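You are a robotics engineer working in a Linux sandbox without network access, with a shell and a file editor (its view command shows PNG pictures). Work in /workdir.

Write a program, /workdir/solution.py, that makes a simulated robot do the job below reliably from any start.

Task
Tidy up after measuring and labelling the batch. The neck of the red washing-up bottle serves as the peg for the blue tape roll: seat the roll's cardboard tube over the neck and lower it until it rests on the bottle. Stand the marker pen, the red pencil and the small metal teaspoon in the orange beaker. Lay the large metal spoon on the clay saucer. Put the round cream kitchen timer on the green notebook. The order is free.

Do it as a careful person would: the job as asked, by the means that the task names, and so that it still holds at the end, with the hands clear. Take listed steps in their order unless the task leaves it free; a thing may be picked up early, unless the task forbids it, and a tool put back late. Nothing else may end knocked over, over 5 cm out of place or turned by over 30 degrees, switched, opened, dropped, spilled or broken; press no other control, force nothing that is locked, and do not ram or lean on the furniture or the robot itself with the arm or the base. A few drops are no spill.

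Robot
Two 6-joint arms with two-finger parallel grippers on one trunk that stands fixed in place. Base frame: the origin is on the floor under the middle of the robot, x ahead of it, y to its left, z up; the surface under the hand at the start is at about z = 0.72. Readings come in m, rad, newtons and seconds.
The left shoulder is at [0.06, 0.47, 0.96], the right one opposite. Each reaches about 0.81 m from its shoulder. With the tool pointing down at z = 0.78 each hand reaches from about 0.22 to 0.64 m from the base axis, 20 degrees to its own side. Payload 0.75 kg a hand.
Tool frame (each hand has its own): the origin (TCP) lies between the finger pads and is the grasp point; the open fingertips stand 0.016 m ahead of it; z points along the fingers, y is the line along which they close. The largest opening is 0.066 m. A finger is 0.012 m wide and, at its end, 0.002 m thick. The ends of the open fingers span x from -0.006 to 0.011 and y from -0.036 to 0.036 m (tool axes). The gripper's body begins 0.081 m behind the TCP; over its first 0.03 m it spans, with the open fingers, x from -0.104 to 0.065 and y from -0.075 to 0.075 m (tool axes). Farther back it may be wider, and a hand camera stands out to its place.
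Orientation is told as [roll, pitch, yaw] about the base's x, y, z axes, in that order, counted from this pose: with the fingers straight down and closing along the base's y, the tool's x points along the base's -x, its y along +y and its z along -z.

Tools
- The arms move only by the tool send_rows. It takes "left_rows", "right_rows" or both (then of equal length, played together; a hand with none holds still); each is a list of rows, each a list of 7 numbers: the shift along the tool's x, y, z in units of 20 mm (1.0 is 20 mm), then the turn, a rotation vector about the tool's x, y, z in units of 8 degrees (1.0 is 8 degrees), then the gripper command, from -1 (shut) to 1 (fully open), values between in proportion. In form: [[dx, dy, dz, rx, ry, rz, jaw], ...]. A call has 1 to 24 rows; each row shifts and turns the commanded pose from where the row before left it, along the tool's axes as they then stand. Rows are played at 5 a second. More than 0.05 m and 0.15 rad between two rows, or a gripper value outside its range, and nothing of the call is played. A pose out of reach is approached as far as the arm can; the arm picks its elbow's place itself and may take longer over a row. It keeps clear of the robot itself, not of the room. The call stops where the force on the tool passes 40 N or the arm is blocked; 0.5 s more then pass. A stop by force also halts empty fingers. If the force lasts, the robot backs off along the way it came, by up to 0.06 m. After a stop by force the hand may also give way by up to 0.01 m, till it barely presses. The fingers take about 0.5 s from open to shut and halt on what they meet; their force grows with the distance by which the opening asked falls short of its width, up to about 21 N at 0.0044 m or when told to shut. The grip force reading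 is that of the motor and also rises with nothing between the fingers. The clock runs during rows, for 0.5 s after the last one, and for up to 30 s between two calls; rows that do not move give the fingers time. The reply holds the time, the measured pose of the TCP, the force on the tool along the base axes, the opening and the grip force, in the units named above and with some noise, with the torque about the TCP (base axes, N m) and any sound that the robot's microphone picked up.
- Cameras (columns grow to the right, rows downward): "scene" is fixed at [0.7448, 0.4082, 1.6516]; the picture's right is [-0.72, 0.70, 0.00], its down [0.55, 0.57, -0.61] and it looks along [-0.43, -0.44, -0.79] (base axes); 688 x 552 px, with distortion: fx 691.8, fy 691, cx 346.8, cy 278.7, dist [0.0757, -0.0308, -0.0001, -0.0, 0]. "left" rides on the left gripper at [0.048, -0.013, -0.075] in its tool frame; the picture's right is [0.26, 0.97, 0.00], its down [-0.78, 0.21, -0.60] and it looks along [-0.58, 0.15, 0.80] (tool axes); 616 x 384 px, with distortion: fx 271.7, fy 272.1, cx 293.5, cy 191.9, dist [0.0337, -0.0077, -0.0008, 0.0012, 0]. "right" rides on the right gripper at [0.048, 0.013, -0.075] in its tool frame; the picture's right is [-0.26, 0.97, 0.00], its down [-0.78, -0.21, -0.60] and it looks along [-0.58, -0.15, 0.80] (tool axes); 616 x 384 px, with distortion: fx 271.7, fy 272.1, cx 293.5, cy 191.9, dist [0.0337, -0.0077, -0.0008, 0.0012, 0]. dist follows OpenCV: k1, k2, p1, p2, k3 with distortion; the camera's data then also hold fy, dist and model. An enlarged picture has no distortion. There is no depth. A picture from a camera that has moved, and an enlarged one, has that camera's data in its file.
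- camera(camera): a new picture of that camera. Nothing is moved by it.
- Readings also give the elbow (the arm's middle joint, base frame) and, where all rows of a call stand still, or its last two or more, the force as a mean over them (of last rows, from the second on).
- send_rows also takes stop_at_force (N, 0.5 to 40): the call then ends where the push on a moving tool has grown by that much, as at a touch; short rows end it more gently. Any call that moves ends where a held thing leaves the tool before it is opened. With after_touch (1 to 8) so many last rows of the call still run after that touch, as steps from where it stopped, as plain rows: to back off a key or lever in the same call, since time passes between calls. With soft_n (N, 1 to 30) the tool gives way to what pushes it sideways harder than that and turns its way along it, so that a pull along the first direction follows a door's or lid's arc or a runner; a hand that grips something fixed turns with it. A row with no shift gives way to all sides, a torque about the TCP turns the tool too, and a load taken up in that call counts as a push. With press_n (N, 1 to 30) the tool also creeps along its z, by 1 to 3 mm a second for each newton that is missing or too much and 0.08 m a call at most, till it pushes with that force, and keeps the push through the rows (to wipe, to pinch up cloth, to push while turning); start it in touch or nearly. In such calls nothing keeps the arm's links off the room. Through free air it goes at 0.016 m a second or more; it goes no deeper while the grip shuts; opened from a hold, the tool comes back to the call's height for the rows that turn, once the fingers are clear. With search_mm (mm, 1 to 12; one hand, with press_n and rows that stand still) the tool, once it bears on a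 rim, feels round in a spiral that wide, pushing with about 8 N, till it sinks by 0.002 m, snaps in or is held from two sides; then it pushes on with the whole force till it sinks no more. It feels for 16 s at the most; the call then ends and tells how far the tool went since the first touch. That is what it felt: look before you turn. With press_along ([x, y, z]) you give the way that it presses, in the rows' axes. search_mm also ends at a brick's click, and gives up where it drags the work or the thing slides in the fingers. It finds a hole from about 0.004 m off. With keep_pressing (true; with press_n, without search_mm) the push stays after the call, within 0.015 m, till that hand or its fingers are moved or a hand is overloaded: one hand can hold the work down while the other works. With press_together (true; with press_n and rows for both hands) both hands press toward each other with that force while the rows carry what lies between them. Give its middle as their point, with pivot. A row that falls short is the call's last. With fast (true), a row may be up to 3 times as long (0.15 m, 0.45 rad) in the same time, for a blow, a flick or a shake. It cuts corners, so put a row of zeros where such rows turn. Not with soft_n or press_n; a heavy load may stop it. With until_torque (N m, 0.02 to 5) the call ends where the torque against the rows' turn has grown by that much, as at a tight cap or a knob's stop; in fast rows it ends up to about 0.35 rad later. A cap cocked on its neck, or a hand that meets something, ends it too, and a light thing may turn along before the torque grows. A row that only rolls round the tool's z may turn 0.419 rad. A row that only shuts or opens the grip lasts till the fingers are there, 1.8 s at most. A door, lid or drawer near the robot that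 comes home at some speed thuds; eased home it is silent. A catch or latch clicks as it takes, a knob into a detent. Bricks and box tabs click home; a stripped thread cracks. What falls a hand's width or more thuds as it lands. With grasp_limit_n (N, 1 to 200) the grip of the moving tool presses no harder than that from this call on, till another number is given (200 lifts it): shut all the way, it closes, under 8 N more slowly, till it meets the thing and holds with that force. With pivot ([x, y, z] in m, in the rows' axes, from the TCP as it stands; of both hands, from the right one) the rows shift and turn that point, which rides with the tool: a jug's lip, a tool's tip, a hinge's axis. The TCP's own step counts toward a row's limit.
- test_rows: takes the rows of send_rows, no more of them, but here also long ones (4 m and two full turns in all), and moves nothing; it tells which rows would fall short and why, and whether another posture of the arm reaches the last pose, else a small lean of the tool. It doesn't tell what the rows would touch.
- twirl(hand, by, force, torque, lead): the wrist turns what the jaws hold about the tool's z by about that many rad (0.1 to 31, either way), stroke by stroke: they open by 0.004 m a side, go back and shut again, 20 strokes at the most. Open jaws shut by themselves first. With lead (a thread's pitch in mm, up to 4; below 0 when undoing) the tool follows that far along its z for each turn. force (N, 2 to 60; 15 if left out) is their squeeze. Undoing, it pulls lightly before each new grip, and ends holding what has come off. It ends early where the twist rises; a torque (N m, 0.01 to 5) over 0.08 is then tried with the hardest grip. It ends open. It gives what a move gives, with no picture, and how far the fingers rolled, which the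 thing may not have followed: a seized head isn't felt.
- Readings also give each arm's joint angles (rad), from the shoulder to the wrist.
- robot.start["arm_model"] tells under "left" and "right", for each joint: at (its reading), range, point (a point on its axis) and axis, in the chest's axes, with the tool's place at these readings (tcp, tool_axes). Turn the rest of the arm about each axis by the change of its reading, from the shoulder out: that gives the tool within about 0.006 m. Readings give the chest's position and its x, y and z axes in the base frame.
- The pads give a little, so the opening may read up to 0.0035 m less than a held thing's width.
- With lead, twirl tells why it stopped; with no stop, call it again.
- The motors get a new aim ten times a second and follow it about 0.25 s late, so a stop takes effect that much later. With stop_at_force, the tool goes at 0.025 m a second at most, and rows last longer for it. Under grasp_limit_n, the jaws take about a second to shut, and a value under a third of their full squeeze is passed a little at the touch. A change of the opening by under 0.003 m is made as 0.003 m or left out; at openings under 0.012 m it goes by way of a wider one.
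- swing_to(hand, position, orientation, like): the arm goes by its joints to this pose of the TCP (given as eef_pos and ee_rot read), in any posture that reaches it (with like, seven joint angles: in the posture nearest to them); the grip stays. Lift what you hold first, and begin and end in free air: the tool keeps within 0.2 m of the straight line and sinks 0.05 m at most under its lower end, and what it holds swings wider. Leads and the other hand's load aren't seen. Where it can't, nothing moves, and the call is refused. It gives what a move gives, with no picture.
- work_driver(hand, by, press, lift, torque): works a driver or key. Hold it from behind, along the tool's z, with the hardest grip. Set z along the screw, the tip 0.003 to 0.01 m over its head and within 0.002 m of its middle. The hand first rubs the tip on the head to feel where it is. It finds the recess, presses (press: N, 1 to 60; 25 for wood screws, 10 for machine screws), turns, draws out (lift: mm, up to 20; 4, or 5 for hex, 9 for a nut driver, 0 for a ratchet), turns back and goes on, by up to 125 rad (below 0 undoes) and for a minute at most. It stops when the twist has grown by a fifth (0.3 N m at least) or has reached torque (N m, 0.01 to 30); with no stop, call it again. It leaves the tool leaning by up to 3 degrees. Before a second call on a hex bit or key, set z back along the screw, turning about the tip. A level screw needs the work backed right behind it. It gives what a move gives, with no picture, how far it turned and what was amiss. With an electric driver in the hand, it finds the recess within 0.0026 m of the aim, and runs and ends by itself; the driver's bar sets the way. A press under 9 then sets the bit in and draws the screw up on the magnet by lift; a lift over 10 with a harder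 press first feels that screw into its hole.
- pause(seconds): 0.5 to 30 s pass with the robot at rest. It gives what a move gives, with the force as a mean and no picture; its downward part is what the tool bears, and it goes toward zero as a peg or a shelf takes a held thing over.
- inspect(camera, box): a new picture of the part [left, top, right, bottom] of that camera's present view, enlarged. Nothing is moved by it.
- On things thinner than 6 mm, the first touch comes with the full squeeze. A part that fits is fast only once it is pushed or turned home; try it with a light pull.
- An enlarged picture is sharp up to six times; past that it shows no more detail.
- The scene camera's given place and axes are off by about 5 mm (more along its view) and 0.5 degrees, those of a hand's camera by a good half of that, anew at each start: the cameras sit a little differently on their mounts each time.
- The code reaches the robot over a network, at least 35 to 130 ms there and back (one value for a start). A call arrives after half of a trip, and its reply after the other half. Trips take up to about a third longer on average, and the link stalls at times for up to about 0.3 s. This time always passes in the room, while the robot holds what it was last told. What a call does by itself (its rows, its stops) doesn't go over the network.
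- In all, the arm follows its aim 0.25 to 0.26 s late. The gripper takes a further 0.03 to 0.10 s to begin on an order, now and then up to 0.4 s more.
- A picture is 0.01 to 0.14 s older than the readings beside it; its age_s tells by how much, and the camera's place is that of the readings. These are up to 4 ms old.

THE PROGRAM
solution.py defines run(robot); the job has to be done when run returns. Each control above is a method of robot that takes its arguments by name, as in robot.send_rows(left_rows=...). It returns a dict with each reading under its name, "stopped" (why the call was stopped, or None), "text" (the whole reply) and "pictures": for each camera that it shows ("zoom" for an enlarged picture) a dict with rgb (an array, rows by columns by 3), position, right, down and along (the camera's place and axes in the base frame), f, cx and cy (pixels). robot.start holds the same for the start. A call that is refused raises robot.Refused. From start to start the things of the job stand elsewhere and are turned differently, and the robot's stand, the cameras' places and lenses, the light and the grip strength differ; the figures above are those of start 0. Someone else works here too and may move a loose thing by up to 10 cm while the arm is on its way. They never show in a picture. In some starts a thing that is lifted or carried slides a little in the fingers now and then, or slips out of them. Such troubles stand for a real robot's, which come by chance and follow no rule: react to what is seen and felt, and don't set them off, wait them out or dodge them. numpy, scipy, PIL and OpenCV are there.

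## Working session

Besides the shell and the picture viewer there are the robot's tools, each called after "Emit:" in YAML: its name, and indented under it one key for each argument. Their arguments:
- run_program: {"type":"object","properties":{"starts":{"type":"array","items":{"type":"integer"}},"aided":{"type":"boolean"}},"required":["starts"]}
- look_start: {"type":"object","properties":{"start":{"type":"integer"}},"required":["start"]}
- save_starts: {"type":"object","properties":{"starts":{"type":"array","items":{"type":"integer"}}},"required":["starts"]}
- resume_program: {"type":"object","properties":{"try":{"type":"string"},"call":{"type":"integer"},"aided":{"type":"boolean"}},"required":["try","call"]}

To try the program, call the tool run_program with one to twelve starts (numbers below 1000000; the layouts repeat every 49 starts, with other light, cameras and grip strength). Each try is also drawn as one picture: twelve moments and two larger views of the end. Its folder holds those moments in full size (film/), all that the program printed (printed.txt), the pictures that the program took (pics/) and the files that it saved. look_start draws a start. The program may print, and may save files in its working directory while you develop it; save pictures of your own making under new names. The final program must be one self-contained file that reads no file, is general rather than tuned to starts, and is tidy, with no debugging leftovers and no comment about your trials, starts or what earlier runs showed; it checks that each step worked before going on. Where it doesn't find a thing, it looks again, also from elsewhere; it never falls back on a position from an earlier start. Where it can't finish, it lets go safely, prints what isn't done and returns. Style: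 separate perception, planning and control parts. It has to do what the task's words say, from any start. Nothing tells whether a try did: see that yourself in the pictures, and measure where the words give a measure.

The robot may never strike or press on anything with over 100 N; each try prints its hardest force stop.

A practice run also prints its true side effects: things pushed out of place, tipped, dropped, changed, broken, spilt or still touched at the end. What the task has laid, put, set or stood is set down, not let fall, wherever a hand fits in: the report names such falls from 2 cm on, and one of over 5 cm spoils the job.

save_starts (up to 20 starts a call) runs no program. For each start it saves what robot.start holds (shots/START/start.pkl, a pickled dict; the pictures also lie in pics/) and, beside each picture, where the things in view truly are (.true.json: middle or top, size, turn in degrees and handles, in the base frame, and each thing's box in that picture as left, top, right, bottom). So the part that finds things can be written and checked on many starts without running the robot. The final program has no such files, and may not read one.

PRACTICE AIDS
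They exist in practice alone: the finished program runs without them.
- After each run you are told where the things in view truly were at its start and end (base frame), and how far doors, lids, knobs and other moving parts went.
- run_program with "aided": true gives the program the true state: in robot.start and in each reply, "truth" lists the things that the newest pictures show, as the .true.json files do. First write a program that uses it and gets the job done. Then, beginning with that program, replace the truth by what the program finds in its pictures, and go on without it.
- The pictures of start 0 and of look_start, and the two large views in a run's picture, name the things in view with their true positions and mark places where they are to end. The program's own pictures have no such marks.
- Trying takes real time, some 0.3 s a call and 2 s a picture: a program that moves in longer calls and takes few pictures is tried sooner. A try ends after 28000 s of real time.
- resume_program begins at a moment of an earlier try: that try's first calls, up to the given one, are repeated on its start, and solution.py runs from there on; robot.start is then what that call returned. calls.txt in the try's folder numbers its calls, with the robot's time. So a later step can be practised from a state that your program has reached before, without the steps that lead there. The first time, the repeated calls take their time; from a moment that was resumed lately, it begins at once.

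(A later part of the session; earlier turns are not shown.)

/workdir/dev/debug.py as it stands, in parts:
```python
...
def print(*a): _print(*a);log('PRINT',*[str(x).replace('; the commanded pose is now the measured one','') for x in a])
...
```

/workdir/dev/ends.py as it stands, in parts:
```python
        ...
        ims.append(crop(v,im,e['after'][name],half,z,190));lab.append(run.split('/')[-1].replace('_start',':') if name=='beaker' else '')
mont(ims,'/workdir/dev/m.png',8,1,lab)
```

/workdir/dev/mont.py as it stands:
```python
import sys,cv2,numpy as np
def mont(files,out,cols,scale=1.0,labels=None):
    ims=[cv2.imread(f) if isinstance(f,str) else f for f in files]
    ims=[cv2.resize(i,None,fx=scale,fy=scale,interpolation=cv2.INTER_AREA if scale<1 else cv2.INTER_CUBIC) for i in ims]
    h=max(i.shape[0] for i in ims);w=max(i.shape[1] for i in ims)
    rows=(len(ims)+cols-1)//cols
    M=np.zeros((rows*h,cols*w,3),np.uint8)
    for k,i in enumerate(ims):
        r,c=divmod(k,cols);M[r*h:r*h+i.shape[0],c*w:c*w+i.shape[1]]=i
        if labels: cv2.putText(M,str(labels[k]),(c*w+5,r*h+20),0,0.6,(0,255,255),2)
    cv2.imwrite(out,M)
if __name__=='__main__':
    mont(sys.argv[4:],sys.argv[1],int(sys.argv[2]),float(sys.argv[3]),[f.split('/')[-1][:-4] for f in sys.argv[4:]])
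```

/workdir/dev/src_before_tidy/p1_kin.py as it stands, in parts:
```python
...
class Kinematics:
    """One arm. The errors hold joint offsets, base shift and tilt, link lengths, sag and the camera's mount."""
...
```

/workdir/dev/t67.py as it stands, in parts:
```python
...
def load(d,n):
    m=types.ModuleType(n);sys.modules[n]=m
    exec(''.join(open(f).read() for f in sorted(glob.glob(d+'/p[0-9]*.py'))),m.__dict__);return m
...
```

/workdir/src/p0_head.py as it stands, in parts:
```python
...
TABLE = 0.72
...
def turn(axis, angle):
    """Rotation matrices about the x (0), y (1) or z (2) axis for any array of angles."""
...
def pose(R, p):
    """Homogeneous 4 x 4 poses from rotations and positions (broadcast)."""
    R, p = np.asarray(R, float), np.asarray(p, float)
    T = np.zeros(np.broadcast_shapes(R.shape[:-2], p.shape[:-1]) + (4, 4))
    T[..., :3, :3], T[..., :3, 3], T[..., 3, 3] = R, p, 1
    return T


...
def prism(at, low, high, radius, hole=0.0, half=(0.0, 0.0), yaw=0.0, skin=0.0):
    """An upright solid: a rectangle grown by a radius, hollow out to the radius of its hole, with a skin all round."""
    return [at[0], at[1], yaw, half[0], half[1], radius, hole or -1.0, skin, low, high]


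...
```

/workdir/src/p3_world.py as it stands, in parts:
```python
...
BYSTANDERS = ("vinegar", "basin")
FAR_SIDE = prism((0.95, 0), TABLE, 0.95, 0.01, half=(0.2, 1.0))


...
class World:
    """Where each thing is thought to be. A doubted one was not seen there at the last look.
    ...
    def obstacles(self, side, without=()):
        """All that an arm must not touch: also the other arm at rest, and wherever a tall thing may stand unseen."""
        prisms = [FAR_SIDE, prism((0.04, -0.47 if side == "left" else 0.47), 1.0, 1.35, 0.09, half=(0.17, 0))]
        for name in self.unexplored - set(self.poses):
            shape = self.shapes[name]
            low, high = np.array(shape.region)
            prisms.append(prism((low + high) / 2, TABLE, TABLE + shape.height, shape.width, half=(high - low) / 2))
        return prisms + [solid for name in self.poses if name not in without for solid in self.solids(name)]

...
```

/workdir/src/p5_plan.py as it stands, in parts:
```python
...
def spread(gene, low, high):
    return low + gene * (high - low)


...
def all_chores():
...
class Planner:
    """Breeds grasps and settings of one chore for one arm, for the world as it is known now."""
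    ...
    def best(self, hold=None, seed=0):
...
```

View /workdir/runs/054_start33/film.png

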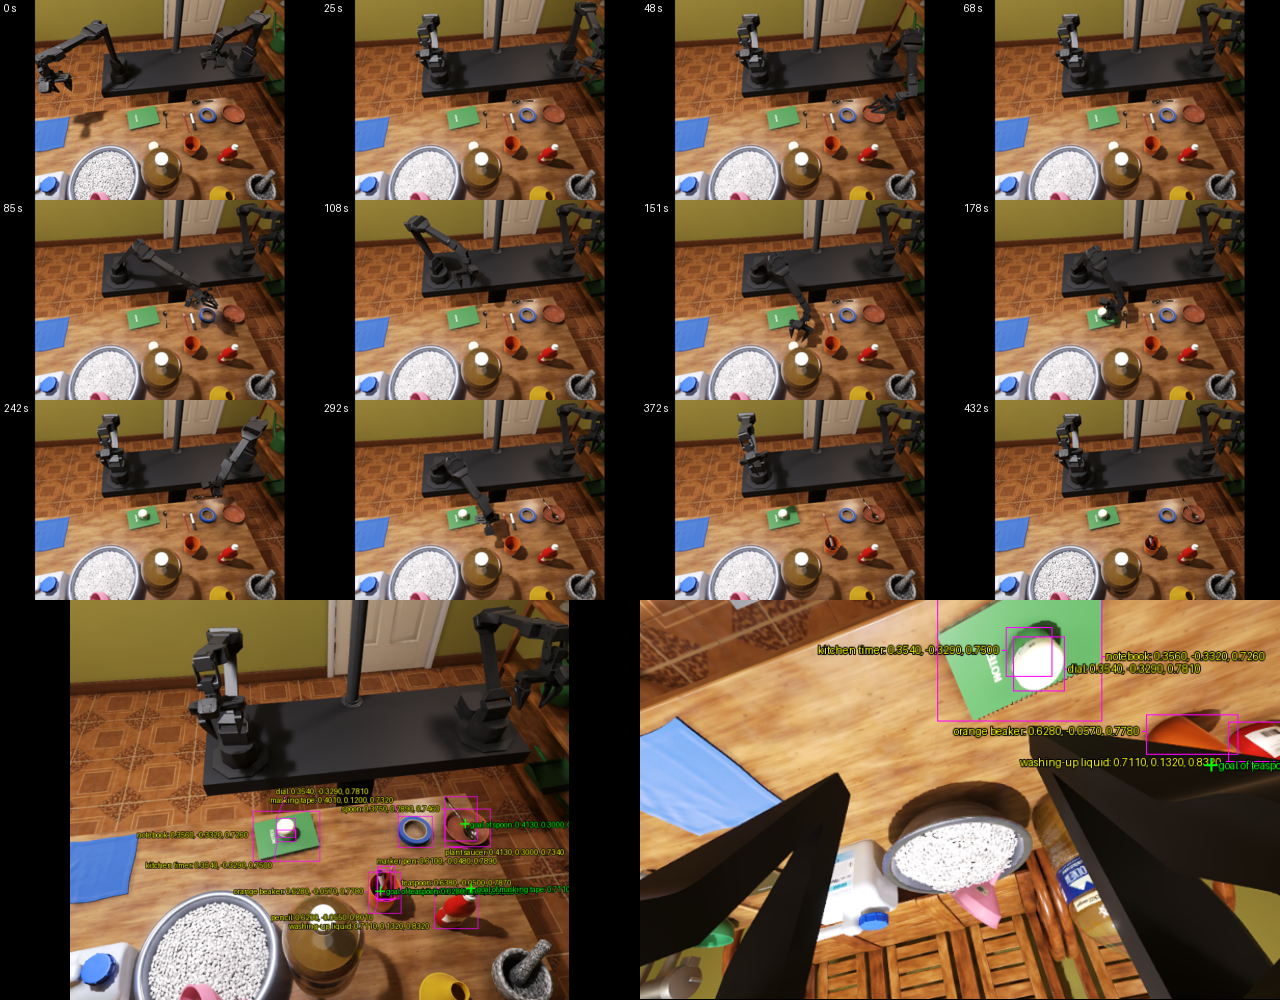

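```bash
cd /workdir && ls shots/0 shots/0/pics; python - <<'E'
import json,glob,collections
d=collections.defaultdict(list)
for s in range(20):
    seen={}
    for f in glob.glob(f'shots/{s}/pics/*.true.json'):
        j=json.load(open(f))
        if s==0 and 'scene' in f: print(json.dumps(j)[:600])
        L=j if isinstance(j,list) else j.get('things',j)
        for t in L:
            seen[t['name']]=t
    for k,t in seen.items():
        p=t.get('middle') or t.get('top')
        d[k].append(p)
import numpy as np
for k,v in d.items():
    v=np.array(v); print(k,len(v),v.min(0).round(3),v.max(0).round(3))
E
```

```text
shots/0:
pics
start.pkl

shots/0/pics:
000_left.json
000_left.png
000_left.true.json
000_right.json
000_right.png
000_right.true.json
000_scene.json
000_scene.png
000_scene.true.json
{"time_s": 0.0, "things": [{"name": "kitchen timer", "centre": [0.396, -0.296, 0.737], "size": [0.062, 0.062, 0.034], "yaw": 14.0, "tilt": 0, "foot_top_z": [0.72, 0.754], "box": [192, 249, 231, 275]}, {"name": "notebook", "centre": [0.363, -0.448, 0.726], "size": [0.155, 0.21, 0.013], "yaw": -98.0, "tilt": 0, "foot_top_z": [0.72, 0.733], "box": [104, 156, 245, 255]}, {"name": "spoon", "centre": [0.273, 0.081, 0.729], "size": [0.189, 0.039, 0.018], "yaw": 95.0, "tilt": 0, "foot_top_z": [0.72, 0.738], "handles": [[0.275, 0.055, 0.728]], "box": [374, 320, 474, 389]}, {"name": "plant saucer", "cenTraceback (most recent call last):
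  File "<stdin>", line 16, in <module>
    return umr_minimum(a, axis, None, out, keepdims, initial, where)
TypeError: '<=' not supported between instances of 'NoneType' and 'NoneType'
```

```bash
cd /workdir && sed -n 55,175p src/p3_find.py; cat dev/lib.py
```

```text
def spot(at, inner, outer, tint, count=8):
    """A patch of colour, told from a ring round it."""
    return edges(at + circle(count) * (inner + outer) / 2, np.cross(UP, circle(count)), tint, slack=(outer - inner) / 2)


@dataclass(eq=False)
class Shape:
    """A thing in its own frame: origin on the table under its middle, x along its length."""

    outline: np.ndarray     # all its edges
    core: np.ndarray        # a few edges that look alike at every turn about the hub
    solids: list            # prisms that hold it
    hub: float = 0.0
    turns: float = 0.0      # the angle after which it looks the same again; 0 if it is round
    balls: np.ndarray = None
    region: tuple = ((0.19, -0.68), (0.78, 0.48))

    @property
    def thin(self):
        return self.turns > np.pi

    @property
    def height(self):
        return max(solid[-1] for solid in self.solids)

    @property
    def width(self):
        return norm(corners_of(self.solids)[:, :2]).max()


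def spoon_shape(scale):
    x, z, half = np.array([[-88, -75, -60, -40, -20, 0, 15, 28],
                           [2, 1.5, 3, 6, 10, 13.5, 16, 16.5],
                           [5.5, 5.7, 5.3, 4.6, 3.8, 3, 2.7, 2.9]]) * 0.001 * scale
    along = np.linspace(x[0], x[-1], 16)
    spine, width = np.c_[along, 0 * along, np.interp(along, x, z)], np.interp(along, x, half)
    ring, size = circle(24)[np.r_[:11, 14:24]], np.array([0.0298, 0.0195, 0]) * scale
    bowl, across = np.array([0.0647, 0, 0.012]) * scale, np.cross(UP, unit(ring * size[[1, 0, 2]]))
    outline = [edges(spine, EX * way, METAL, radius=0.001, span=np.outer(width - 0.001, EY), slack=slack)
               for way in (1, -1) for slack in (0, 0.004)]
    outline += [edges(bowl + ring * size, across, METAL, UP), edges(bowl + ring * size, across, DARK, UP, slack=0.006)]
    tail = np.outer(np.linspace(-0.002, 0.002, 5), EY) + [-0.0945 * scale, 0, 0.002]
    outline += [edges(tail, -EY, METAL, slack=slack) for slack in (0, 0.002, 0.004)]
    balls = np.vstack([np.c_[spine, width], np.c_[bowl + ring[::2] * (size - [0.005, 0.005, 0]), [0.005] * 11],
                       np.r_[bowl - UP * 0.006 * scale, 0.006 * scale]])
    solids = [prism((-0.03 * scale, 0), 0, 0.017 * scale, 0.006 * scale, half=(0.06 * scale, 0)),
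              prism(bowl, 0, 0.014 * scale, 0.02 * scale, half=(0.01 * scale, 0))]
    core = spot(bowl, 0.017 * scale, 0.034 * scale, METAL, 12)
    return Shape(np.vstack(outline), core, solids, bowl[0], 2 * np.pi, balls)


def stick_shape(half_length, radius, outline, hub, tint):
    along = np.linspace(radius - half_length, half_length - radius, 20)
    balls = np.c_[along, 0 * along, 0 * along + radius, 0 * along + radius]
    return Shape(laid(np.vstack(outline), radius), spot([hub, 0, radius], 0, radius + 0.008, tint),
                 [prism((0, 0), 0, 2 * radius, radius, half=(half_length - radius, 0))], hub, 2 * np.pi, balls)


def marker_shape():
    ends = [part for z, way in ((-0.0675, -1), (0.0675, 1)) for part in (
        band(z, 0.008, DARK, way, 8, crease=True),
        border(circle(8) * 0.008 + UP * z, UP * way, circle(8), DARK, crease=True))]
    barrel = flanks(np.linspace(-0.055, 0.014, 10), 0.0087, PALE)
    caps = [flanks(np.r_[-0.064, np.linspace(0.022, 0.062, 7)], 0.0093, DARK),
            band(0.0185, 0.009, DARK, -1, 12), band(-0.06, 0.009, DARK, 1, 12)]
    return stick_shape(0.0675, 0.009, [barrel, *caps, *ends], 0.043, DARK)


def pencil_shape():
    shaft = [flanks(np.linspace(-0.06, 0.069, 16), 0.00375, RED),
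             band(-0.063, 0.0035, RED, -1, 8), band(0.0725, 0.0035, RED, 1, 8)]
    eraser = [flanks(np.linspace(-0.084, -0.079, 3), 0.0035, colour(PALE[0], RED[0])), band(-0.077, 0.0035, RED, 1, 8)]
    return stick_shape(0.086, 0.00375, shaft + eraser, 0.005, RED)


def bottle_shape():
    z = np.array([10, 25, 105, 115, 125, 135, 145, 160, 175, 188]) * 0.001
    wide = np.array([39, 39, 39, 39, 39, 37, 34, 27, 20, 15]) * 0.001
    deep = np.array([25, 25, 25, 25, 25, 23, 21, 18.5, 16.5, 14]) * 0.001
    outline = [flanks(z, deep, RED, wide - deep, slack=0.002), flanks([0.197, 0.2, 0.204, 0.208], 0.015, PALE),
               band(0.195, 0.015, PALE, -1), rim(0.21, 0.015, PALE, 16, crease=True)]
    solids = [prism((0, 0), 0, top, deep[k], half=(wide[k] - deep[k], 0)) for k, top in enumerate(z[5:], 4)]
    solids += [prism((0, 0), 0, 0.21, 0.0155), prism((0, 0), 0, 0.225, 0.01)]
    core = [flanks(z[2:], (wide + deep)[2:] / 2, RED, slack=0.012), flanks([0.2, 0.207], 0.015, PALE, slack=0.008)]
    return Shape(np.vstack(outline), np.vstack(core), solids, turns=np.pi)


def notebook_shape():
    half, along = np.array([0.0745, 0.105, 0]), np.linspace(-0.9, 0.9, 12)[:, None]
    sides = [border((out + along * np.cross(UP, out)) * half + UP * 0.013, UP, out, GREEN, slack=slack)
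             for out in (EX, EY, -EX, -EY) for slack in (0.003, 0.012)]
    solids = [prism((0, 0), 0, 0.013, 0.003, half=half)]
    return Shape(np.vstack(sides), spot(UP * 0.013, 0.066, 0.135, GREEN, 24), solids, turns=np.pi)


def round_shape(outline, solids, **more):
    outline = np.vstack(outline)
    return Shape(outline, outline[::2], solids, **more)


def all_shapes():
    """The things, in the order in which they are looked for: large and plain ones first."""
    wall, lit, deep = np.linspace(0.01, 0.105, 10), colour(ORANGE[0], -DARK[0]), colour(ORANGE[0], 1.5 * DARK[0])
    return {
        "bottle": bottle_shape(),
        "vinegar": round_shape(
            [band(0.178, 0.093, BLUE, -1, 48, slack=0.006), band(0.247, 0.093, BLUE, 1, 48, slack=0.006),
             rim(0.39, 0.026, PALE, crease=True, slack=0.004), flanks([0.365, 0.375, 0.385], 0.026, PALE, slack=0.004)],
            [prism((0, 0), 0, 0.33, 0.096), prism((0, 0), 0, 0.36, 0.07), prism((0, 0), 0, 0.39, 0.03)],
            region=((0.64, -0.46), (0.86, -0.11))),
        "basin": round_shape(
            [rim(0.105, 0.16, BLUE * 2, 64, slack=0.008), rim(0.105, 0.13, PALE, 32, slack=0.045)],
            [prism((0, 0), 0, 0.11, 0.165), prism((0, 0), 0, 0.15, 0.12)], region=((0.6, -0.74), (0.82, -0.4))),
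        "beaker": round_shape(
            [rim(0.115, 0.044, lit, 32, crease=True), flanks(wall, 0.0355 + 0.074 * wall, lit),
             band(0, 0.0355, lit, -1, crease=True), rim(0.115, 0.0415, deep, 24)],
            [prism((0, 0), 0, 0.06, 0.04, hole=0.033), prism((0, 0), 0.06, 0.115, 0.044, hole=0.039)]),
        "timer": round_shape(
            [edges(circle(40) * 0.024 + UP * 0.0545, np.cross(UP, circle(40)), BRIGHT, back=circle(40), radius=0.006),
             spot(UP * 0.06, 0.015, 0.042, BRIGHT, 16),
             flanks([0.01, 0.02, 0.03, 0.04, 0.045, 0.05], 0.0305, colour(BRIGHT[0], DARK[0])),
import glob
def load(pattern='p[0-9]*.py'):
    g={'__name__':'lib'}
    import sys,types
    m=types.ModuleType('sol');sys.modules['sol']=m
    for f in sorted(glob.glob('/workdir/src/'+pattern)):
        exec(compile(open(f).read(),f,'exec'),m.__dict__)
    return m
S=load()
globals().update({k:v for k,v in S.__dict__.items() if not k.startswith('__')})
np.set_printoptions(precision=3,suppress=True,linewidth=220)
import pickle
class FakeRobot:
    def __init__(s,start): s.start=start
def load_log(run):
    d=pickle.load(open(f'/workdir/dev/data/{run}.pkl' if isinstance(run,int) else '/workdir/runs/%s/log.pkl'%run,'rb'))
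    for e in d['trace']:
        if 'picture' in e and e['picture']['rgb'].ndim==1: e['picture']['rgb']=cv2.imdecode(e['picture']['rgb'],1)
    return d
from mont import mont
def calibrated(run,count=99):
    d=load_log(run);rig=Rig(FakeRobot(d['start']));cal=rig.calibration;cal.errors=d['errors']
    for a in rig.arms.values(): a.model=cal.model(a.side)
    views=[]
    for e in d['trace']:
        c=e.get('camera')
        if c is None or c=='full' or len(views)>=count: continue
        rig.reply=e['reply']
        v=View(e['picture'],cal.scene if c=='scene' else cal.camera(c,rig.arms[c].q));v.cam=c;v.about=e.get('about');v.reply=e['reply']
        [v.hide(a.balls()) for a in rig.arms.values()];views.append(v)
    return d,rig,views
def tpose(t,z=TABLE): return pose(turn(2,np.radians(t['yaw'])),[*t['centre'][:2],z])
def plane_img(v,T,ur,vr,res,ax=(0,1),off=0.0,step=0.01):
    U,V=np.meshgrid(np.arange(ur[0],ur[1],res),np.arange(vr[1],vr[0],-res));P=np.zeros(U.shape+(3,))+off
    P[...,ax[0]]=U;P[...,ax[1]]=V
    im,seen=v.sample(v.rgb,apply(T,P.reshape(-1,3)).reshape(P.shape));im=im[...,::-1].copy()
    if step:
        from geo import grid
        grid(im,ur,vr,res,step)
    return im,seen.mean()
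RUNS={0:'006_start0',1:'007_start1',2:'007_start2',3:'007_start3',4:'007_start4',5:'008_start5',**{k:'009_start%d'%k for k in range(6,10)},**{k:'010_start%d'%k for k in range(10,20)}}
def truths(d):
    """truth by name at start, and latest at each entry"""
    return {t['name']:t for t in d['start']['truth']}
NAMES={'bottle':'washing-up liquid','beaker':'orange beaker','timer':'kitchen timer','tape':'masking tape','saucer':'plant saucer','notebook':'notebook','marker':'marker pen','pencil':'pencil','spoon':'spoon','teaspoon':'teaspoon'}
def draw(v,shape,T,im=None,gap=0.0012):
    """edge elements coloured by their contrast"""
    if im is None: im=np.ascontiguousarray(np.clip(v.rgb[...,::-1],0,255).astype(np.uint8))
    at,tg,col,c2,fr,bk,sp,sl=np.moveaxis(shape.outline,1,0);sight=apply(inverse(T),v.eye[None])-at;n=unit(np.cross(tg,sight));r=(sl[:,0]+abs((n*sp).sum(1)))[:,None]
    c,s=contrasts(v,shape.outline,T[None],gap)
    for p,ci,si in zip(v.project(apply(T,at+n*r)),c[0],s[0]):
        if si: cv2.circle(im,tuple((p*16).astype(int).tolist()),20,(0,255,0) if ci>0.5 else (0,255,255) if ci>0.1 else (255,0,255),-1,cv2.LINE_AA,4)
    return im
def crop(v,im,T,half=0.11,z=0.02,out=300):
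    c=T[:3,3]+UP*z;p=v.project(c[None])[0];h=half*v.focal[0]/norm(c-v.eye);s=out/2/h
    return cv2.warpAffine(im,np.array([[s,0,out/2-p[0]*s],[0,s,out/2-p[1]*s]]),(out,out),flags=cv2.INTER_CUBIC if s>1 else cv2.INTER_AREA)
def true_pose(k,d,name): return pickle.load(open('/workdir/dev/gauge.pkl','rb'))[k]@tpose(truths(d)[NAMES[name]])
def load_dump(run):
    run='/workdir/runs/'+run
    return pickle.load(open(run+'/dump.pkl','rb'))
def unpack(p):
    rgb=cv2.imdecode(p['rgb'],1);v=View(dict(rgb=rgb,f=p['focal'][0],fy=p['focal'][1],cx=p['centre'][0],cy=p['centre'][1],dist=p['lens']),p['T']);v.source=p['source']
    v.range=cv2.imdecode(p['mask'],0)*np.uint8(255);return v
def world_of(e,after=False):
    w=World();w.poses=dict(e['after' if after else 'poses']);w.hosts=dict(e['hosts']);w.doubted=set(e['doubted']);w.unexplored=set();return w
def plain(v): return np.ascontiguousarray(np.clip(v.rgb[...,::-1],0,255).astype(np.uint8))
```

```bash
cd /workdir && python - <<'E'
import json,glob,collections
import numpy as np
d=collections.defaultdict(list)
for s in range(20):
    seen={}
    for f in glob.glob(f'shots/{s}/pics/*.true.json'):
        for t in json.load(open(f))['things']: seen[t['name']]=t
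    for k,t in seen.items():
        d[k].append(list(t.get('centre') or t.get('top'))+list(t.get('size',[0,0,0])))
for k,v in d.items():
    v=np.array(v); print(k,len(v),v[:,:3].min(0).round(3),v[:,:3].max(0).round(3),v[0,3:])
E
```

```text
kitchen timer 20 [ 0.396 -0.348  0.737] [ 0.563 -0.092  0.737] [0.062 0.062 0.034]
notebook 20 [ 0.283 -0.521  0.726] [ 0.395 -0.271  0.726] [0.155 0.21  0.013]
spoon 20 [ 0.212 -0.075  0.729] [0.286 0.268 0.729] [0.189 0.039 0.018]
plant saucer 20 [0.374 0.192 0.734] [0.531 0.363 0.734] [0.15  0.15  0.028]
marker pen 20 [ 0.246 -0.131  0.729] [0.493 0.074 0.729] [0.135 0.02  0.018]
orange beaker 20 [ 0.491 -0.123  0.778] [0.657 0.067 0.778] [0.09  0.088 0.115]
pencil 20 [ 0.261 -0.248  0.724] [0.479 0.075 0.724] [0.172 0.008 0.008]
teaspoon 20 [ 0.262 -0.309  0.727] [ 0.474 -0.086  0.727] [0.14  0.029 0.014]
masking tape 20 [0.355 0.021 0.732] [0.431 0.193 0.732] [0.112 0.112 0.025]
washing-up liquid 20 [ 0.5   -0.03   0.832] [0.667 0.235 0.832] [0.078 0.05  0.225]
dial 18 [ 0.396 -0.348  0.768] [ 0.563 -0.092  0.768] [0. 0. 0.]
big vinegar bottle 4 [ 0.731 -0.357  0.913] [ 0.731 -0.207  0.913] [0.185 0.18  0.386]
white bottle cap 7 [ 0.681 -0.357  1.099] [ 0.781 -0.257  1.099] [0.052 0.052 0.02 ]
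microfibre cloth 1 [ 0.392 -0.952  0.723] [ 0.392 -0.952  0.723] [0. 0. 0.]
```

```bash
cd /workdir && ls runs/054_start33/film; ls -d runs/05[0-4]* | tr '\n' ' '; cat dev/mont.py; python - <<'E'
import glob,cv2,numpy as np
ims=[]
for r in sorted(glob.glob('runs/05[34]_*')):
    f=sorted(glob.glob(r+'/film/*'))[0]
    im=cv2.imread(f);print(im.shape)
    im=cv2.resize(im,(400,int(400*im.shape[0]/im.shape[1])),interpolation=cv2.INTER_AREA)
    cv2.putText(im,r[-7:],(5,15),0,0.5,(255,255,255),1);ims.append(im)
cv2.imwrite('dev/m.png',np.vstack([np.hstack(ims[i:i+4]) for i in range(0,12,4)]))
E
```

```text
00_0s.png
01_25s.png
02_48s.png
03_68s.png
04_85s.png
05_108s.png
06_151s.png
07_178s.png
08_242s.png
09_292s.png
10_372s.png
11_432s.png
runs/050_start151 runs/050_start152 runs/050_start153 runs/050_start154 runs/050_start155 runs/050_start156 runs/050_start157 runs/050_start158 runs/051_start159 runs/051_start160 runs/051_start161 runs/051_start162 runs/051_start163 runs/051_start164 runs/051_start165 runs/051_start166 runs/052_start167 runs/052_start168 runs/052_start169 runs/052_start170 runs/052_start196 runs/052_start198 runs/052_start208 runs/052_start215 runs/053_start24 runs/053_start25 runs/053_start26 runs/053_start27 runs/053_start28 runs/053_start29 runs/054_start30 runs/054_start31 runs/054_start32 runs/054_start33 runs/054_start34 runs/054_start35 import sys,cv2,numpy as np
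def mont(files,out,cols,scale=1.0,labels=None):
    ims=[cv2.imread(f) if isinstance(f,str) else f for f in files]
    ims=[cv2.resize(i,None,fx=scale,fy=scale,interpolation=cv2.INTER_AREA if scale<1 else cv2.INTER_CUBIC) for i in ims]
    h=max(i.shape[0] for i in ims);w=max(i.shape[1] for i in ims)
    rows=(len(ims)+cols-1)//cols
    M=np.zeros((rows*h,cols*w,3),np.uint8)
    for k,i in enumerate(ims):
        r,c=divmod(k,cols);M[r*h:r*h+i.shape[0],c*w:c*w+i.shape[1]]=i
        if labels: cv2.putText(M,str(labels[k]),(c*w+5,r*h+20),0,0.6,(0,255,255),2)
    cv2.imwrite(out,M)
if __name__=='__main__':
    mont(sys.argv[4:],sys.argv[1],int(sys.argv[2]),float(sys.argv[3]),[f.split('/')[-1][:-4] for f in sys.argv[4:]])
(400, 640, 3)
(400, 640, 3)
(400, 640, 3)
(400, 640, 3)
(400, 640, 3)
(400, 640, 3)
(400, 640, 3)
(400, 640, 3)
(400, 640, 3)
(400, 640, 3)
(400, 640, 3)
(400, 640, 3)
```

View /workdir/dev/m.png

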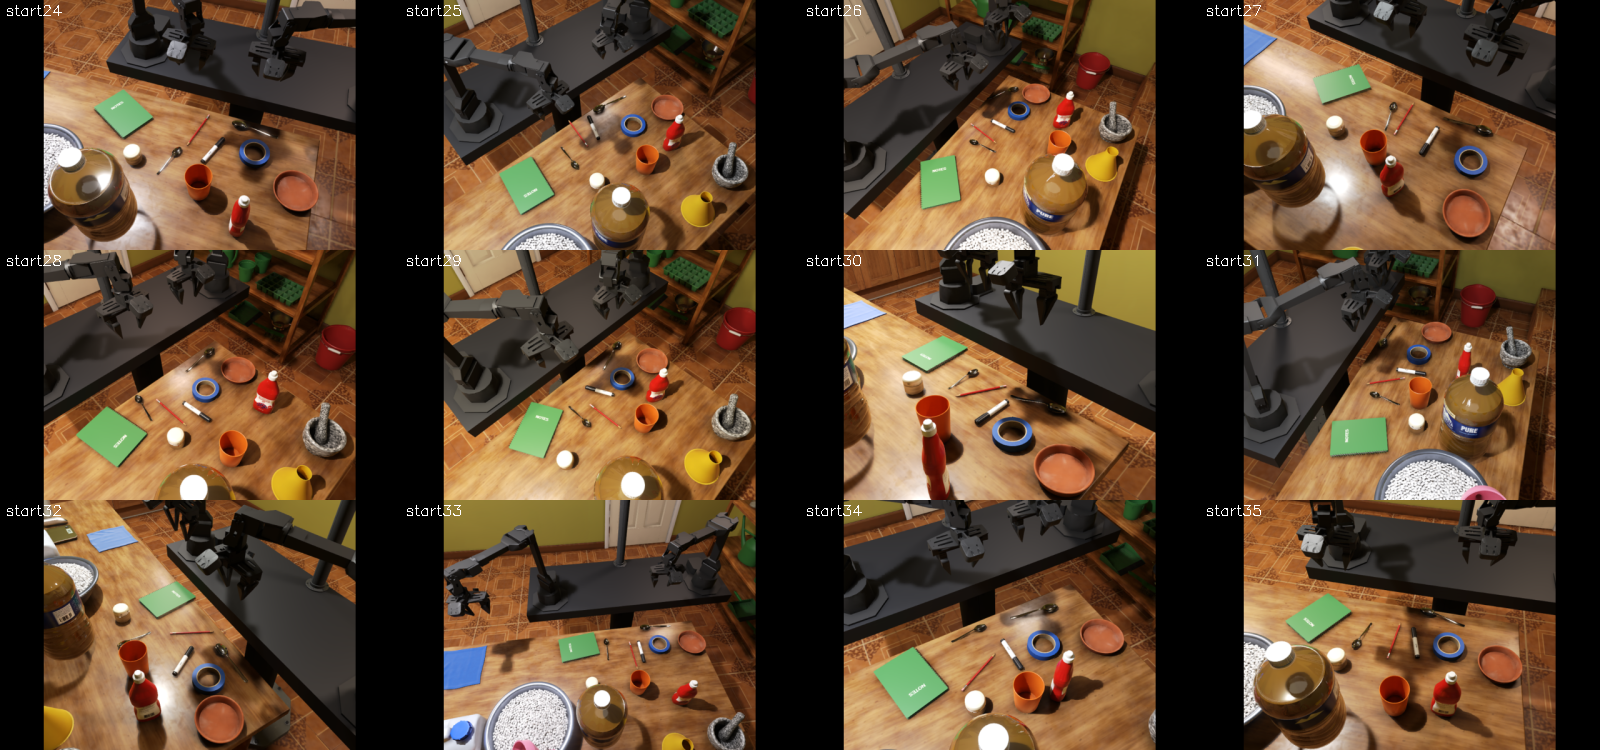

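```bash
cd /workdir && python - <<'E'
p='src/p3_world.py';s=open(p).read()
s=s.replace('''FAR_SIDE = prism((0.95, 0), TABLE, 0.95, 0.01, half=(0.2, 1.0))
''','''FAR_SIDE = 0.74     # clutter may stand beyond this, unless the job's own things reach out as far
''')
s=s.replace('''        prisms = [FAR_SIDE, prism((0.04, -0.47 if side == "left" else 0.47), 1.0, 1.35, 0.09, half=(0.17, 0))]
''','''        far = max([FAR_SIDE] + [T[0, 3] + 0.09 for name, T in self.poses.items() if name in self.things])
        prisms = [prism((far + 0.21, 0), TABLE, 0.95, 0.01, half=(0.2, 1.0)),
                  prism((0.04, -0.47 if side == "left" else 0.47), 1.0, 1.35, 0.09, half=(0.17, 0))]
''')
open(p,'w').write(s)
E
cat > dev/t71.py <<'E'
import os
os.environ['OMP_NUM_THREADS']='1';os.environ['OPENBLAS_NUM_THREADS']='1'
from lib import *
import types,time,multiprocessing as mp
def world(P):
    w=World();w.unexplored=set()
    for k,(x,y,a) in P.items(): w.poses[k]=pose(turn(2,np.radians(a)),[x,y,TABLE])
    return w
P=dict(timer=(.354,-.329,0),notebook=(.356,-.332,-173),spoon=(.274,.136,-92),saucer=(.413,.3,0),marker=(.43,.01,0),beaker=(.628,-.057,0),pencil=(.443,-.036,3),teaspoon=(.389,-.175,178),tape=(.401,.12,0),bottle=(.711,.132,85),vinegar=(.781,-.307,0))
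arms=[types.SimpleNamespace(side=s,model=Kinematics([0.06,y,0.96])) for s,y in (('left',.47),('right',-.47))]
def job(a):
    k,name,x,y=a
    Q=dict(P);Q[name]=(x,y,85)
    if name=='bottle': Q['beaker']=(.6,-.14,0)
    else: Q['bottle']=(.62,.25,0)
    w=world(Q);c=all_chores()[k]
    return a,c.thing,[round(float(Planner(w,c,a).best().cost),1) for a in arms]
J=[(1,'bottle',x,y) for x in (.68,.711,.74,.77,.8) for y in (-.03,.05,.132,.24)]
J+=[(k,'beaker',x,y) for k in (3,4,5) for x in (.68,.71,.74,.77) for y in (-.12,0,.1)]
with mp.Pool(os.cpu_count()) as p:
    for r in p.imap(job,J): print(*r)
E
nproc; cd dev && time python t71.py
```

```text
2
(1, 'bottle', 0.68, -0.03) tape [46.1, 3.8]
(1, 'bottle', 0.68, 0.05) tape [2.8, 47.2]
(1, 'bottle', 0.68, 0.132) tape [1.8, 52.3]
(1, 'bottle', 0.68, 0.24) tape [1.4, 86.7]
(1, 'bottle', 0.711, -0.03) tape [48.0, 45.5]
(1, 'bottle', 0.711, 0.05) tape [43.4, 49.4]
(1, 'bottle', 0.711, 0.132) tape [2.3, 54.5]
(1, 'bottle', 0.711, 0.24) tape [1.9, 91.6]
(1, 'bottle', 0.74, -0.03) tape [50.5, 47.3]
(1, 'bottle', 0.74, 0.05) tape [46.4, 51.5]
(1, 'bottle', 0.74, 0.132) tape [4.3, 57.5]
(1, 'bottle', 0.74, 0.24) tape [2.3, 94.4]
(1, 'bottle', 0.77, -0.03) tape [52.9, 49.6]
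(1, 'bottle', 0.77, 0.05) tape [48.3, 53.9]
(1, 'bottle', 0.77, 0.132) tape [45.7, 81.0]
(1, 'bottle', 0.77, 0.24) tape [3.4, 96.9]
(1, 'bottle', 0.8, -0.03) tape [54.9, 52.0]
(1, 'bottle', 0.8, 0.05) tape [50.8, 56.4]
(1, 'bottle', 0.8, 0.132) tape [47.6, 86.3]
(1, 'bottle', 0.8, 0.24) tape [45.5, 99.4]
(3, 'beaker', 0.68, -0.12) teaspoon [128.5, 0.2]
(3, 'beaker', 0.68, 0) teaspoon [87.5, 1.0]
(3, 'beaker', 0.68, 0.1) teaspoon [81.6, 18.2]
(3, 'beaker', 0.71, -0.12) teaspoon [130.5, 0.5]
(3, 'beaker', 0.71, 0) teaspoon [97.8, 1.9]
(3, 'beaker', 0.71, 0.1) teaspoon [83.9, 47.2]
(3, 'beaker', 0.74, -0.12) teaspoon [134.4, 0.8]
(3, 'beaker', 0.74, 0) teaspoon [102.7, 15.7]
(3, 'beaker', 0.74, 0.1) teaspoon [87.2, 49.1]
(3, 'beaker', 0.77, -0.12) teaspoon [138.5, 1.4]
(3, 'beaker', 0.77, 0) teaspoon [127.7, 46.2]
(3, 'beaker', 0.77, 0.1) teaspoon [93.6, 51.2]
(4, 'beaker', 0.68, -0.12) marker [47.2, 0.4]
(4, 'beaker', 0.68, 0) marker [1.1, 1.0]
(4, 'beaker', 0.68, 0.1) marker [0.5, 46.0]
(4, 'beaker', 0.71, -0.12) marker [49.0, 0.7]
(4, 'beaker', 0.71, 0) marker [2.7, 2.8]
(4, 'beaker', 0.71, 0.1) marker [0.9, 47.9]
(4, 'beaker', 0.74, -0.12) marker [51.1, 0.9]
(4, 'beaker', 0.74, 0) marker [17.0, 17.1]
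(4, 'beaker', 0.74, 0.1) marker [1.1, 49.9]
(4, 'beaker', 0.77, -0.12) marker [53.2, 1.8]
(4, 'beaker', 0.77, 0) marker [46.8, 46.9]
(4, 'beaker', 0.77, 0.1) marker [2.7, 51.9]
(5, 'beaker', 0.68, -0.12) pencil [19.2, 0.2]
(5, 'beaker', 0.68, 0) pencil [1.0, 0.5]
(5, 'beaker', 0.68, 0.1) pencil [1.0, 15.4]
(5, 'beaker', 0.71, -0.12) pencil [47.2, 0.3]
(5, 'beaker', 0.71, 0) pencil [1.4, 0.9]
(5, 'beaker', 0.71, 0.1) pencil [0.9, 45.7]
(5, 'beaker', 0.74, -0.12) pencil [49.1, 0.4]
(5, 'beaker', 0.74, 0) pencil [2.6, 14.3]
(5, 'beaker', 0.74, 0.1) pencil [1.1, 47.7]
(5, 'beaker', 0.77, -0.12) pencil [51.0, 0.8]
(5, 'beaker', 0.77, 0) pencil [17.3, 17.3]
(5, 'beaker', 0.77, 0.1) pencil [1.4, 49.8]
real	0m58.049s
user	1m45.635s
sys	0m8.908s
```

```bash
cd /workdir && cat src/p1_kin.py; grep -n "def hand_balls" -A28 src/*.py
```

```text
# ======================================================================================
# Robot model
# ======================================================================================

FULL_OPENING = 0.066
EMPTY = 0.0005      # jaws that shut further than this hold nothing
TIP = 0.016


class Kinematics:
    """One arm. The errors hold joint offsets, base shift and tilt, link lengths, sag and the camera's mount."""

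    UPPER, FORE, TOOL = np.array([0.0595, 0.0, 0.3]), 0.3, 0.1997
    LOW = np.array([-1.9, -1.6, 0.42, -2.98, -1.7, -2.98])
    HIGH = np.array([1.9, 1.17, 2.9, 2.98, 2.1, 2.98])
    ERROR_COUNT = 23

    def __init__(self, shoulder, errors=None):
        e = np.zeros(self.ERROR_COUNT) if errors is None else errors
        self.shoulder = np.asarray(shoulder, float)
        self.offsets = e[:6]
        self.base = pose(from_rotvec([e[9], e[10], 0]), self.shoulder + e[6:9])
        self.upper = self.UPPER * (1 + e[11] / norm(self.UPPER))
        self.fore = self.FORE + e[12]
        self.give = np.r_[0, e[13:17], 0]
        self.mount = e[17:23]

    @staticmethod
    def loads(q):
        """How hard the arm's own weight bears on each joint, in arbitrary units."""
        upper, fore = np.sin(q[..., 1] + 0.2), np.sin(q[..., 1] + q[..., 2])
        along = np.cos(q[..., 1] + q[..., 2])
        hand = fore * np.cos(q[..., 4]) + along * np.sin(q[..., 4]) * np.cos(q[..., 3])
        roll = -fore * np.sin(q[..., 4]) * np.sin(q[..., 3])
        pitch = fore * np.cos(q[..., 4]) * np.cos(q[..., 3]) + along * np.sin(q[..., 4])
        elbow = fore + 0.2 * hand
        return np.stack([0 * elbow, 1.6 * upper + elbow, elbow, roll, pitch, 0 * elbow], -1)

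    def chain(self, q):
        """Elbow, wrist and tool pose for joint readings (..., 6)."""
        q = np.asarray(q, float) + self.offsets
        q = q + self.give * self.loads(q)
        R = self.base[:3, :3] @ turn(2, q[..., 0]) @ turn(1, q[..., 1])
        elbow = self.base[:3, 3] + R @ self.upper
        R = R @ turn(1, q[..., 2])
        wrist = elbow + R[..., 2] * self.fore
        R = R @ turn(2, q[..., 3]) @ turn(1, q[..., 4]) @ turn(2, q[..., 5])
        return elbow, wrist, pose(R, wrist + R[..., 2] * self.TOOL)

    def forward(self, q):
        return self.chain(q)[2]

    def solve(self, T):
        """Both wrist postures (..., 2, 6) that reach the poses; out of reach gives an overstretched elbow."""
        T = inverse(self.base) @ T
        w = T[..., :3, 3] - T[..., :3, 2] * self.TOOL
        out, a, b = np.hypot(w[..., 0], w[..., 1]), norm(self.upper), self.fore
        stretch = (norm(w) ** 2 - a * a - b * b) / (2 * a * b)
        bend = np.arccos(np.clip(stretch, -1, 1)) - np.clip(stretch - 1, 0, 2)
        crank = np.arctan2(self.upper[0], self.upper[2])
        q0 = np.arctan2(w[..., 1], w[..., 0])
        q1 = np.arctan2(out, w[..., 2]) - np.arctan2(b * np.sin(bend), a + b * np.cos(bend)) - crank
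        q2 = bend + crank
        M = np.swapaxes(turn(2, q0) @ turn(1, q1 + q2), -1, -2) @ T[..., :3, :3]
        q3, q5 = np.arctan2(M[..., 1, 2], M[..., 0, 2]), np.arctan2(M[..., 2, 1], -M[..., 2, 0])
        q4 = np.arccos(np.clip(M[..., 2, 2], -1, 1))
        q = np.stack([np.stack([q0, q1, q2, q3, q4, q5], -1),
                      np.stack([q0, q1, q2, q3 + np.pi, -q4, q5 + np.pi], -1)], -2)
        return wrap(q - self.give * self.loads(q) - self.offsets)

    def solve_near(self, T, near):
        """The posture next to a given one that reaches the pose, counted on from it without jumps."""
        step = wrap(self.solve(T) - np.asarray(near)[..., None, :])
        best = np.abs(step).sum(-1).argmin(-1)
        return near + np.take_along_axis(step, best[..., None, None], -2)[..., 0, :]

    def margin(self, q):
        """How far the joints are from their limits (rad); below zero is out of reach."""
        return np.minimum(q - self.LOW, self.HIGH - q).min(-1)

    def jacobian(self, q):
        T = self.forward(np.vstack([q, q + 1e-4 * np.eye(6)]))
        return np.array([twist_between(T[0], B) for B in T[1:]]).T / 1e-4


def hand_balls(side, opening):
    """Balls (x, y, z, radius) in the tool frame that cover the fingers, and those for the rest of the hand."""
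    fingers = []
    for back, sign in product((0.002, 0.009, 0.018, 0.029, 0.042, 0.056, 0.07), (-1, 1)):
        radius = min(0.001 + 0.17 * back, 0.011)
        half_width = 0.0053 + 0.31 * back - radius
        y = sign * (opening / 2 + 0.085 * back + radius)
        fingers += [(0.002 + k * half_width, y, TIP - back, radius) for k in (-1, 0, 1)]
    body = [(x, y, -0.091, 0.017) for x in (-0.011, 0.011) for y in np.linspace(-0.064, 0.064, 7)]
    body += [(0.051, -0.013 if side == "left" else 0.013, -0.084, 0.016), (0.03, 0, -0.09, 0.014),
             (-0.008, 0, -0.115, 0.036), (-0.05, 0, -0.122, 0.02), (-0.075, 0, -0.12, 0.027),
             (-0.092, -0.01, -0.108, 0.021), (-0.092, 0.01, -0.108, 0.021),
             (0, 0, -0.155, 0.04), (0, 0, -0.2, 0.038)]
    return np.array(fingers), np.array(body)

src/p1_kin.py:87:def hand_balls(side, opening):
src/p1_kin.py-88-    """Balls (x, y, z, radius) in the tool frame that cover the fingers, and those for the rest of the hand."""
src/p1_kin.py-89-    fingers = []
src/p1_kin.py-90-    for back, sign in product((0.002, 0.009, 0.018, 0.029, 0.042, 0.056, 0.07), (-1, 1)):
src/p1_kin.py-91-        radius = min(0.001 + 0.17 * back, 0.011)
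src/p1_kin.py-92-        half_width = 0.0053 + 0.31 * back - radius
src/p1_kin.py-93-        y = sign * (opening / 2 + 0.085 * back + radius)
src/p1_kin.py-94-        fingers += [(0.002 + k * half_width, y, TIP - back, radius) for k in (-1, 0, 1)]
src/p1_kin.py-95-    body = [(x, y, -0.091, 0.017) for x in (-0.011, 0.011) for y in np.linspace(-0.064, 0.064, 7)]
src/p1_kin.py-96-    body += [(0.051, -0.013 if side == "left" else 0.013, -0.084, 0.016), (0.03, 0, -0.09, 0.014),
src/p1_kin.py-97-             (-0.008, 0, -0.115, 0.036), (-0.05, 0, -0.122, 0.02), (-0.075, 0, -0.12, 0.027),
src/p1_kin.py-98-             (-0.092, -0.01, -0.108, 0.021), (-0.092, 0.01, -0.108, 0.021),
src/p1_kin.py-99-             (0, 0, -0.155, 0.04), (0, 0, -0.2, 0.038)]
src/p1_kin.py-100-    return np.array(fingers), np.array(body)
src/p1_kin.py-101-
```

```bash
cd /workdir && cat > dev/t72.py <<'E'
from lib import *
import types
def world(P):
    w=World();w.unexplored=set()
    for k,(x,y,a) in P.items(): w.poses[k]=pose(turn(2,np.radians(a)),[x,y,TABLE])
    return w
P=dict(timer=(.354,-.329,0),notebook=(.356,-.332,-173),spoon=(.274,.136,-92),saucer=(.413,.3,0),marker=(.43,.01,0),beaker=(.6,-.14,0),pencil=(.443,-.036,3),teaspoon=(.389,-.175,178),tape=(.401,.12,0),bottle=(.711,.132,85),vinegar=(.781,-.307,0))
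arms=[types.SimpleNamespace(side=s,model=Kinematics([0.06,y,0.96])) for s,y in (('left',.47),('right',-.47))]
for x,y in ((.68,.05),(.7,.07),(.7,.05),(.711,.05),(.711,0.02),(.68,0.0),(.66,0.0)):
    Q=dict(P);Q['bottle']=(x,y,85);w=world(Q)
    pl=Planner(w,all_chores()[1],arms[0]);p=pl.best()
    print(x,y,round(np.hypot(x-.06,y-.47),3),round(p.cost,2),'lean',round(spread(p.genes[1],-1,1),2),'tilt',p.genes[6].round(2),'q2',p.setting[:,2],'q4',p.setting[:,4], 'q1',p.setting[:,1])
E
cd dev; python t72.py
```

```text
0.68 0.05 0.749 2.81 lean -1.0 tilt 0.26 q2 [0.798 0.877 0.85  0.801 0.819 0.798 0.897] q4 [0.56  0.487 0.495 0.517 0.478 0.521 0.473] q1 [0.852 0.881 0.935 0.991 1.029 0.987 0.91 ]
0.7 0.07 0.755 3.48 lean -1.0 tilt 0.26 q2 [0.744 0.831 0.799 0.744 0.765 0.741 0.823] q4 [0.527 0.442 0.458 0.49  0.446 0.496 0.457] q1 [0.876 0.901 0.957 1.016 1.052 1.012 0.944]
0.7 0.05 0.766 5.57 lean -1.0 tilt 0.26 q2 [0.594 0.707 0.666 0.593 0.622 0.588 0.664] q4 [0.551 0.443 0.469 0.518 0.464 0.524 0.494] q1 [0.951 0.961 1.021 1.088 1.119 1.086 1.022]
0.711 0.05 0.775 43.39 lean -1.0 tilt 0.33 q2 [0.501 0.629 0.546 0.378 0.429 0.369 0.568] q4 [0.61  0.509 0.559 0.658 0.597 0.666 0.578] q1 [1.013 1.016 1.092 1.203 1.222 1.202 1.077]
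0.711 0.02 0.791 45.81 lean -0.99 tilt 0.24 q2 [0.092 0.141 0.123 0.094 0.105 0.092 0.15 ] q4 [0.833 0.755 0.77  0.797 0.753 0.802 0.781] q1 [1.212 1.252 1.299 1.344 1.382 1.34  1.286]
0.68 0.0 0.778 45.07 lean -0.92 tilt 0.29 q2 [0.125 0.178 0.155 0.119 0.133 0.117 0.185] q4 [0.915 0.836 0.858 0.893 0.848 0.898 0.872] q1 [1.178 1.215 1.265 1.313 1.349 1.309 1.248]
0.66 0.0 0.762 4.04 lean -1.0 tilt 0.25 q2 [0.645 0.745 0.709 0.646 0.669 0.642 0.745] q4 [0.574 0.482 0.499 0.535 0.489 0.541 0.494] q1 [0.931 0.949 1.006 1.069 1.104 1.066 0.988]
```

Emit:
save_starts:
  starts: [20,21,22,23,24,25,26,27,28,29,30,31,32,33,34,35]

```text
shots/20: start.pkl, pics/000_scene.true.json, pics/000_right.true.json, pics/000_left.true.json
shots/21: start.pkl, pics/000_scene.true.json, pics/000_right.true.json, pics/000_left.true.json
shots/22: start.pkl, pics/000_scene.true.json, pics/000_right.true.json, pics/000_left.true.json
shots/23: start.pkl, pics/000_scene.true.json, pics/000_right.true.json, pics/000_left.true.json
shots/24: start.pkl, pics/000_scene.true.json, pics/000_right.true.json, pics/000_left.true.json
shots/25: start.pkl, pics/000_scene.true.json, pics/000_right.true.json, pics/000_left.true.json
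shots/26: start.pkl, pics/000_scene.true.json, pics/000_right.true.json, pics/000_left.true.json
shots/27: start.pkl, pics/000_scene.true.json, pics/000_right.true.json, pics/000_left.true.json
shots/28: start.pkl, pics/000_scene.true.json, pics/000_right.true.json, pics/000_left.true.json
shots/29: start.pkl, pics/000_scene.true.json, pics/000_right.true.json, pics/000_left.true.json
shots/30: start.pkl, pics/000_scene.true.json, pics/000_right.true.json, pics/000_left.true.json
shots/31: start.pkl, pics/000_scene.true.json, pics/000_right.true.json, pics/000_left.true.json
shots/32: start.pkl, pics/000_scene.true.json, pics/000_right.true.json, pics/000_left.true.json
shots/33: start.pkl, pics/000_scene.true.json, pics/000_right.true.json, pics/000_left.true.json
shots/34: start.pkl, pics/000_scene.true.json, pics/000_right.true.json, pics/000_left.true.json
shots/35: start.pkl, pics/000_scene.true.json, pics/000_right.true.json, pics/000_left.true.json
```

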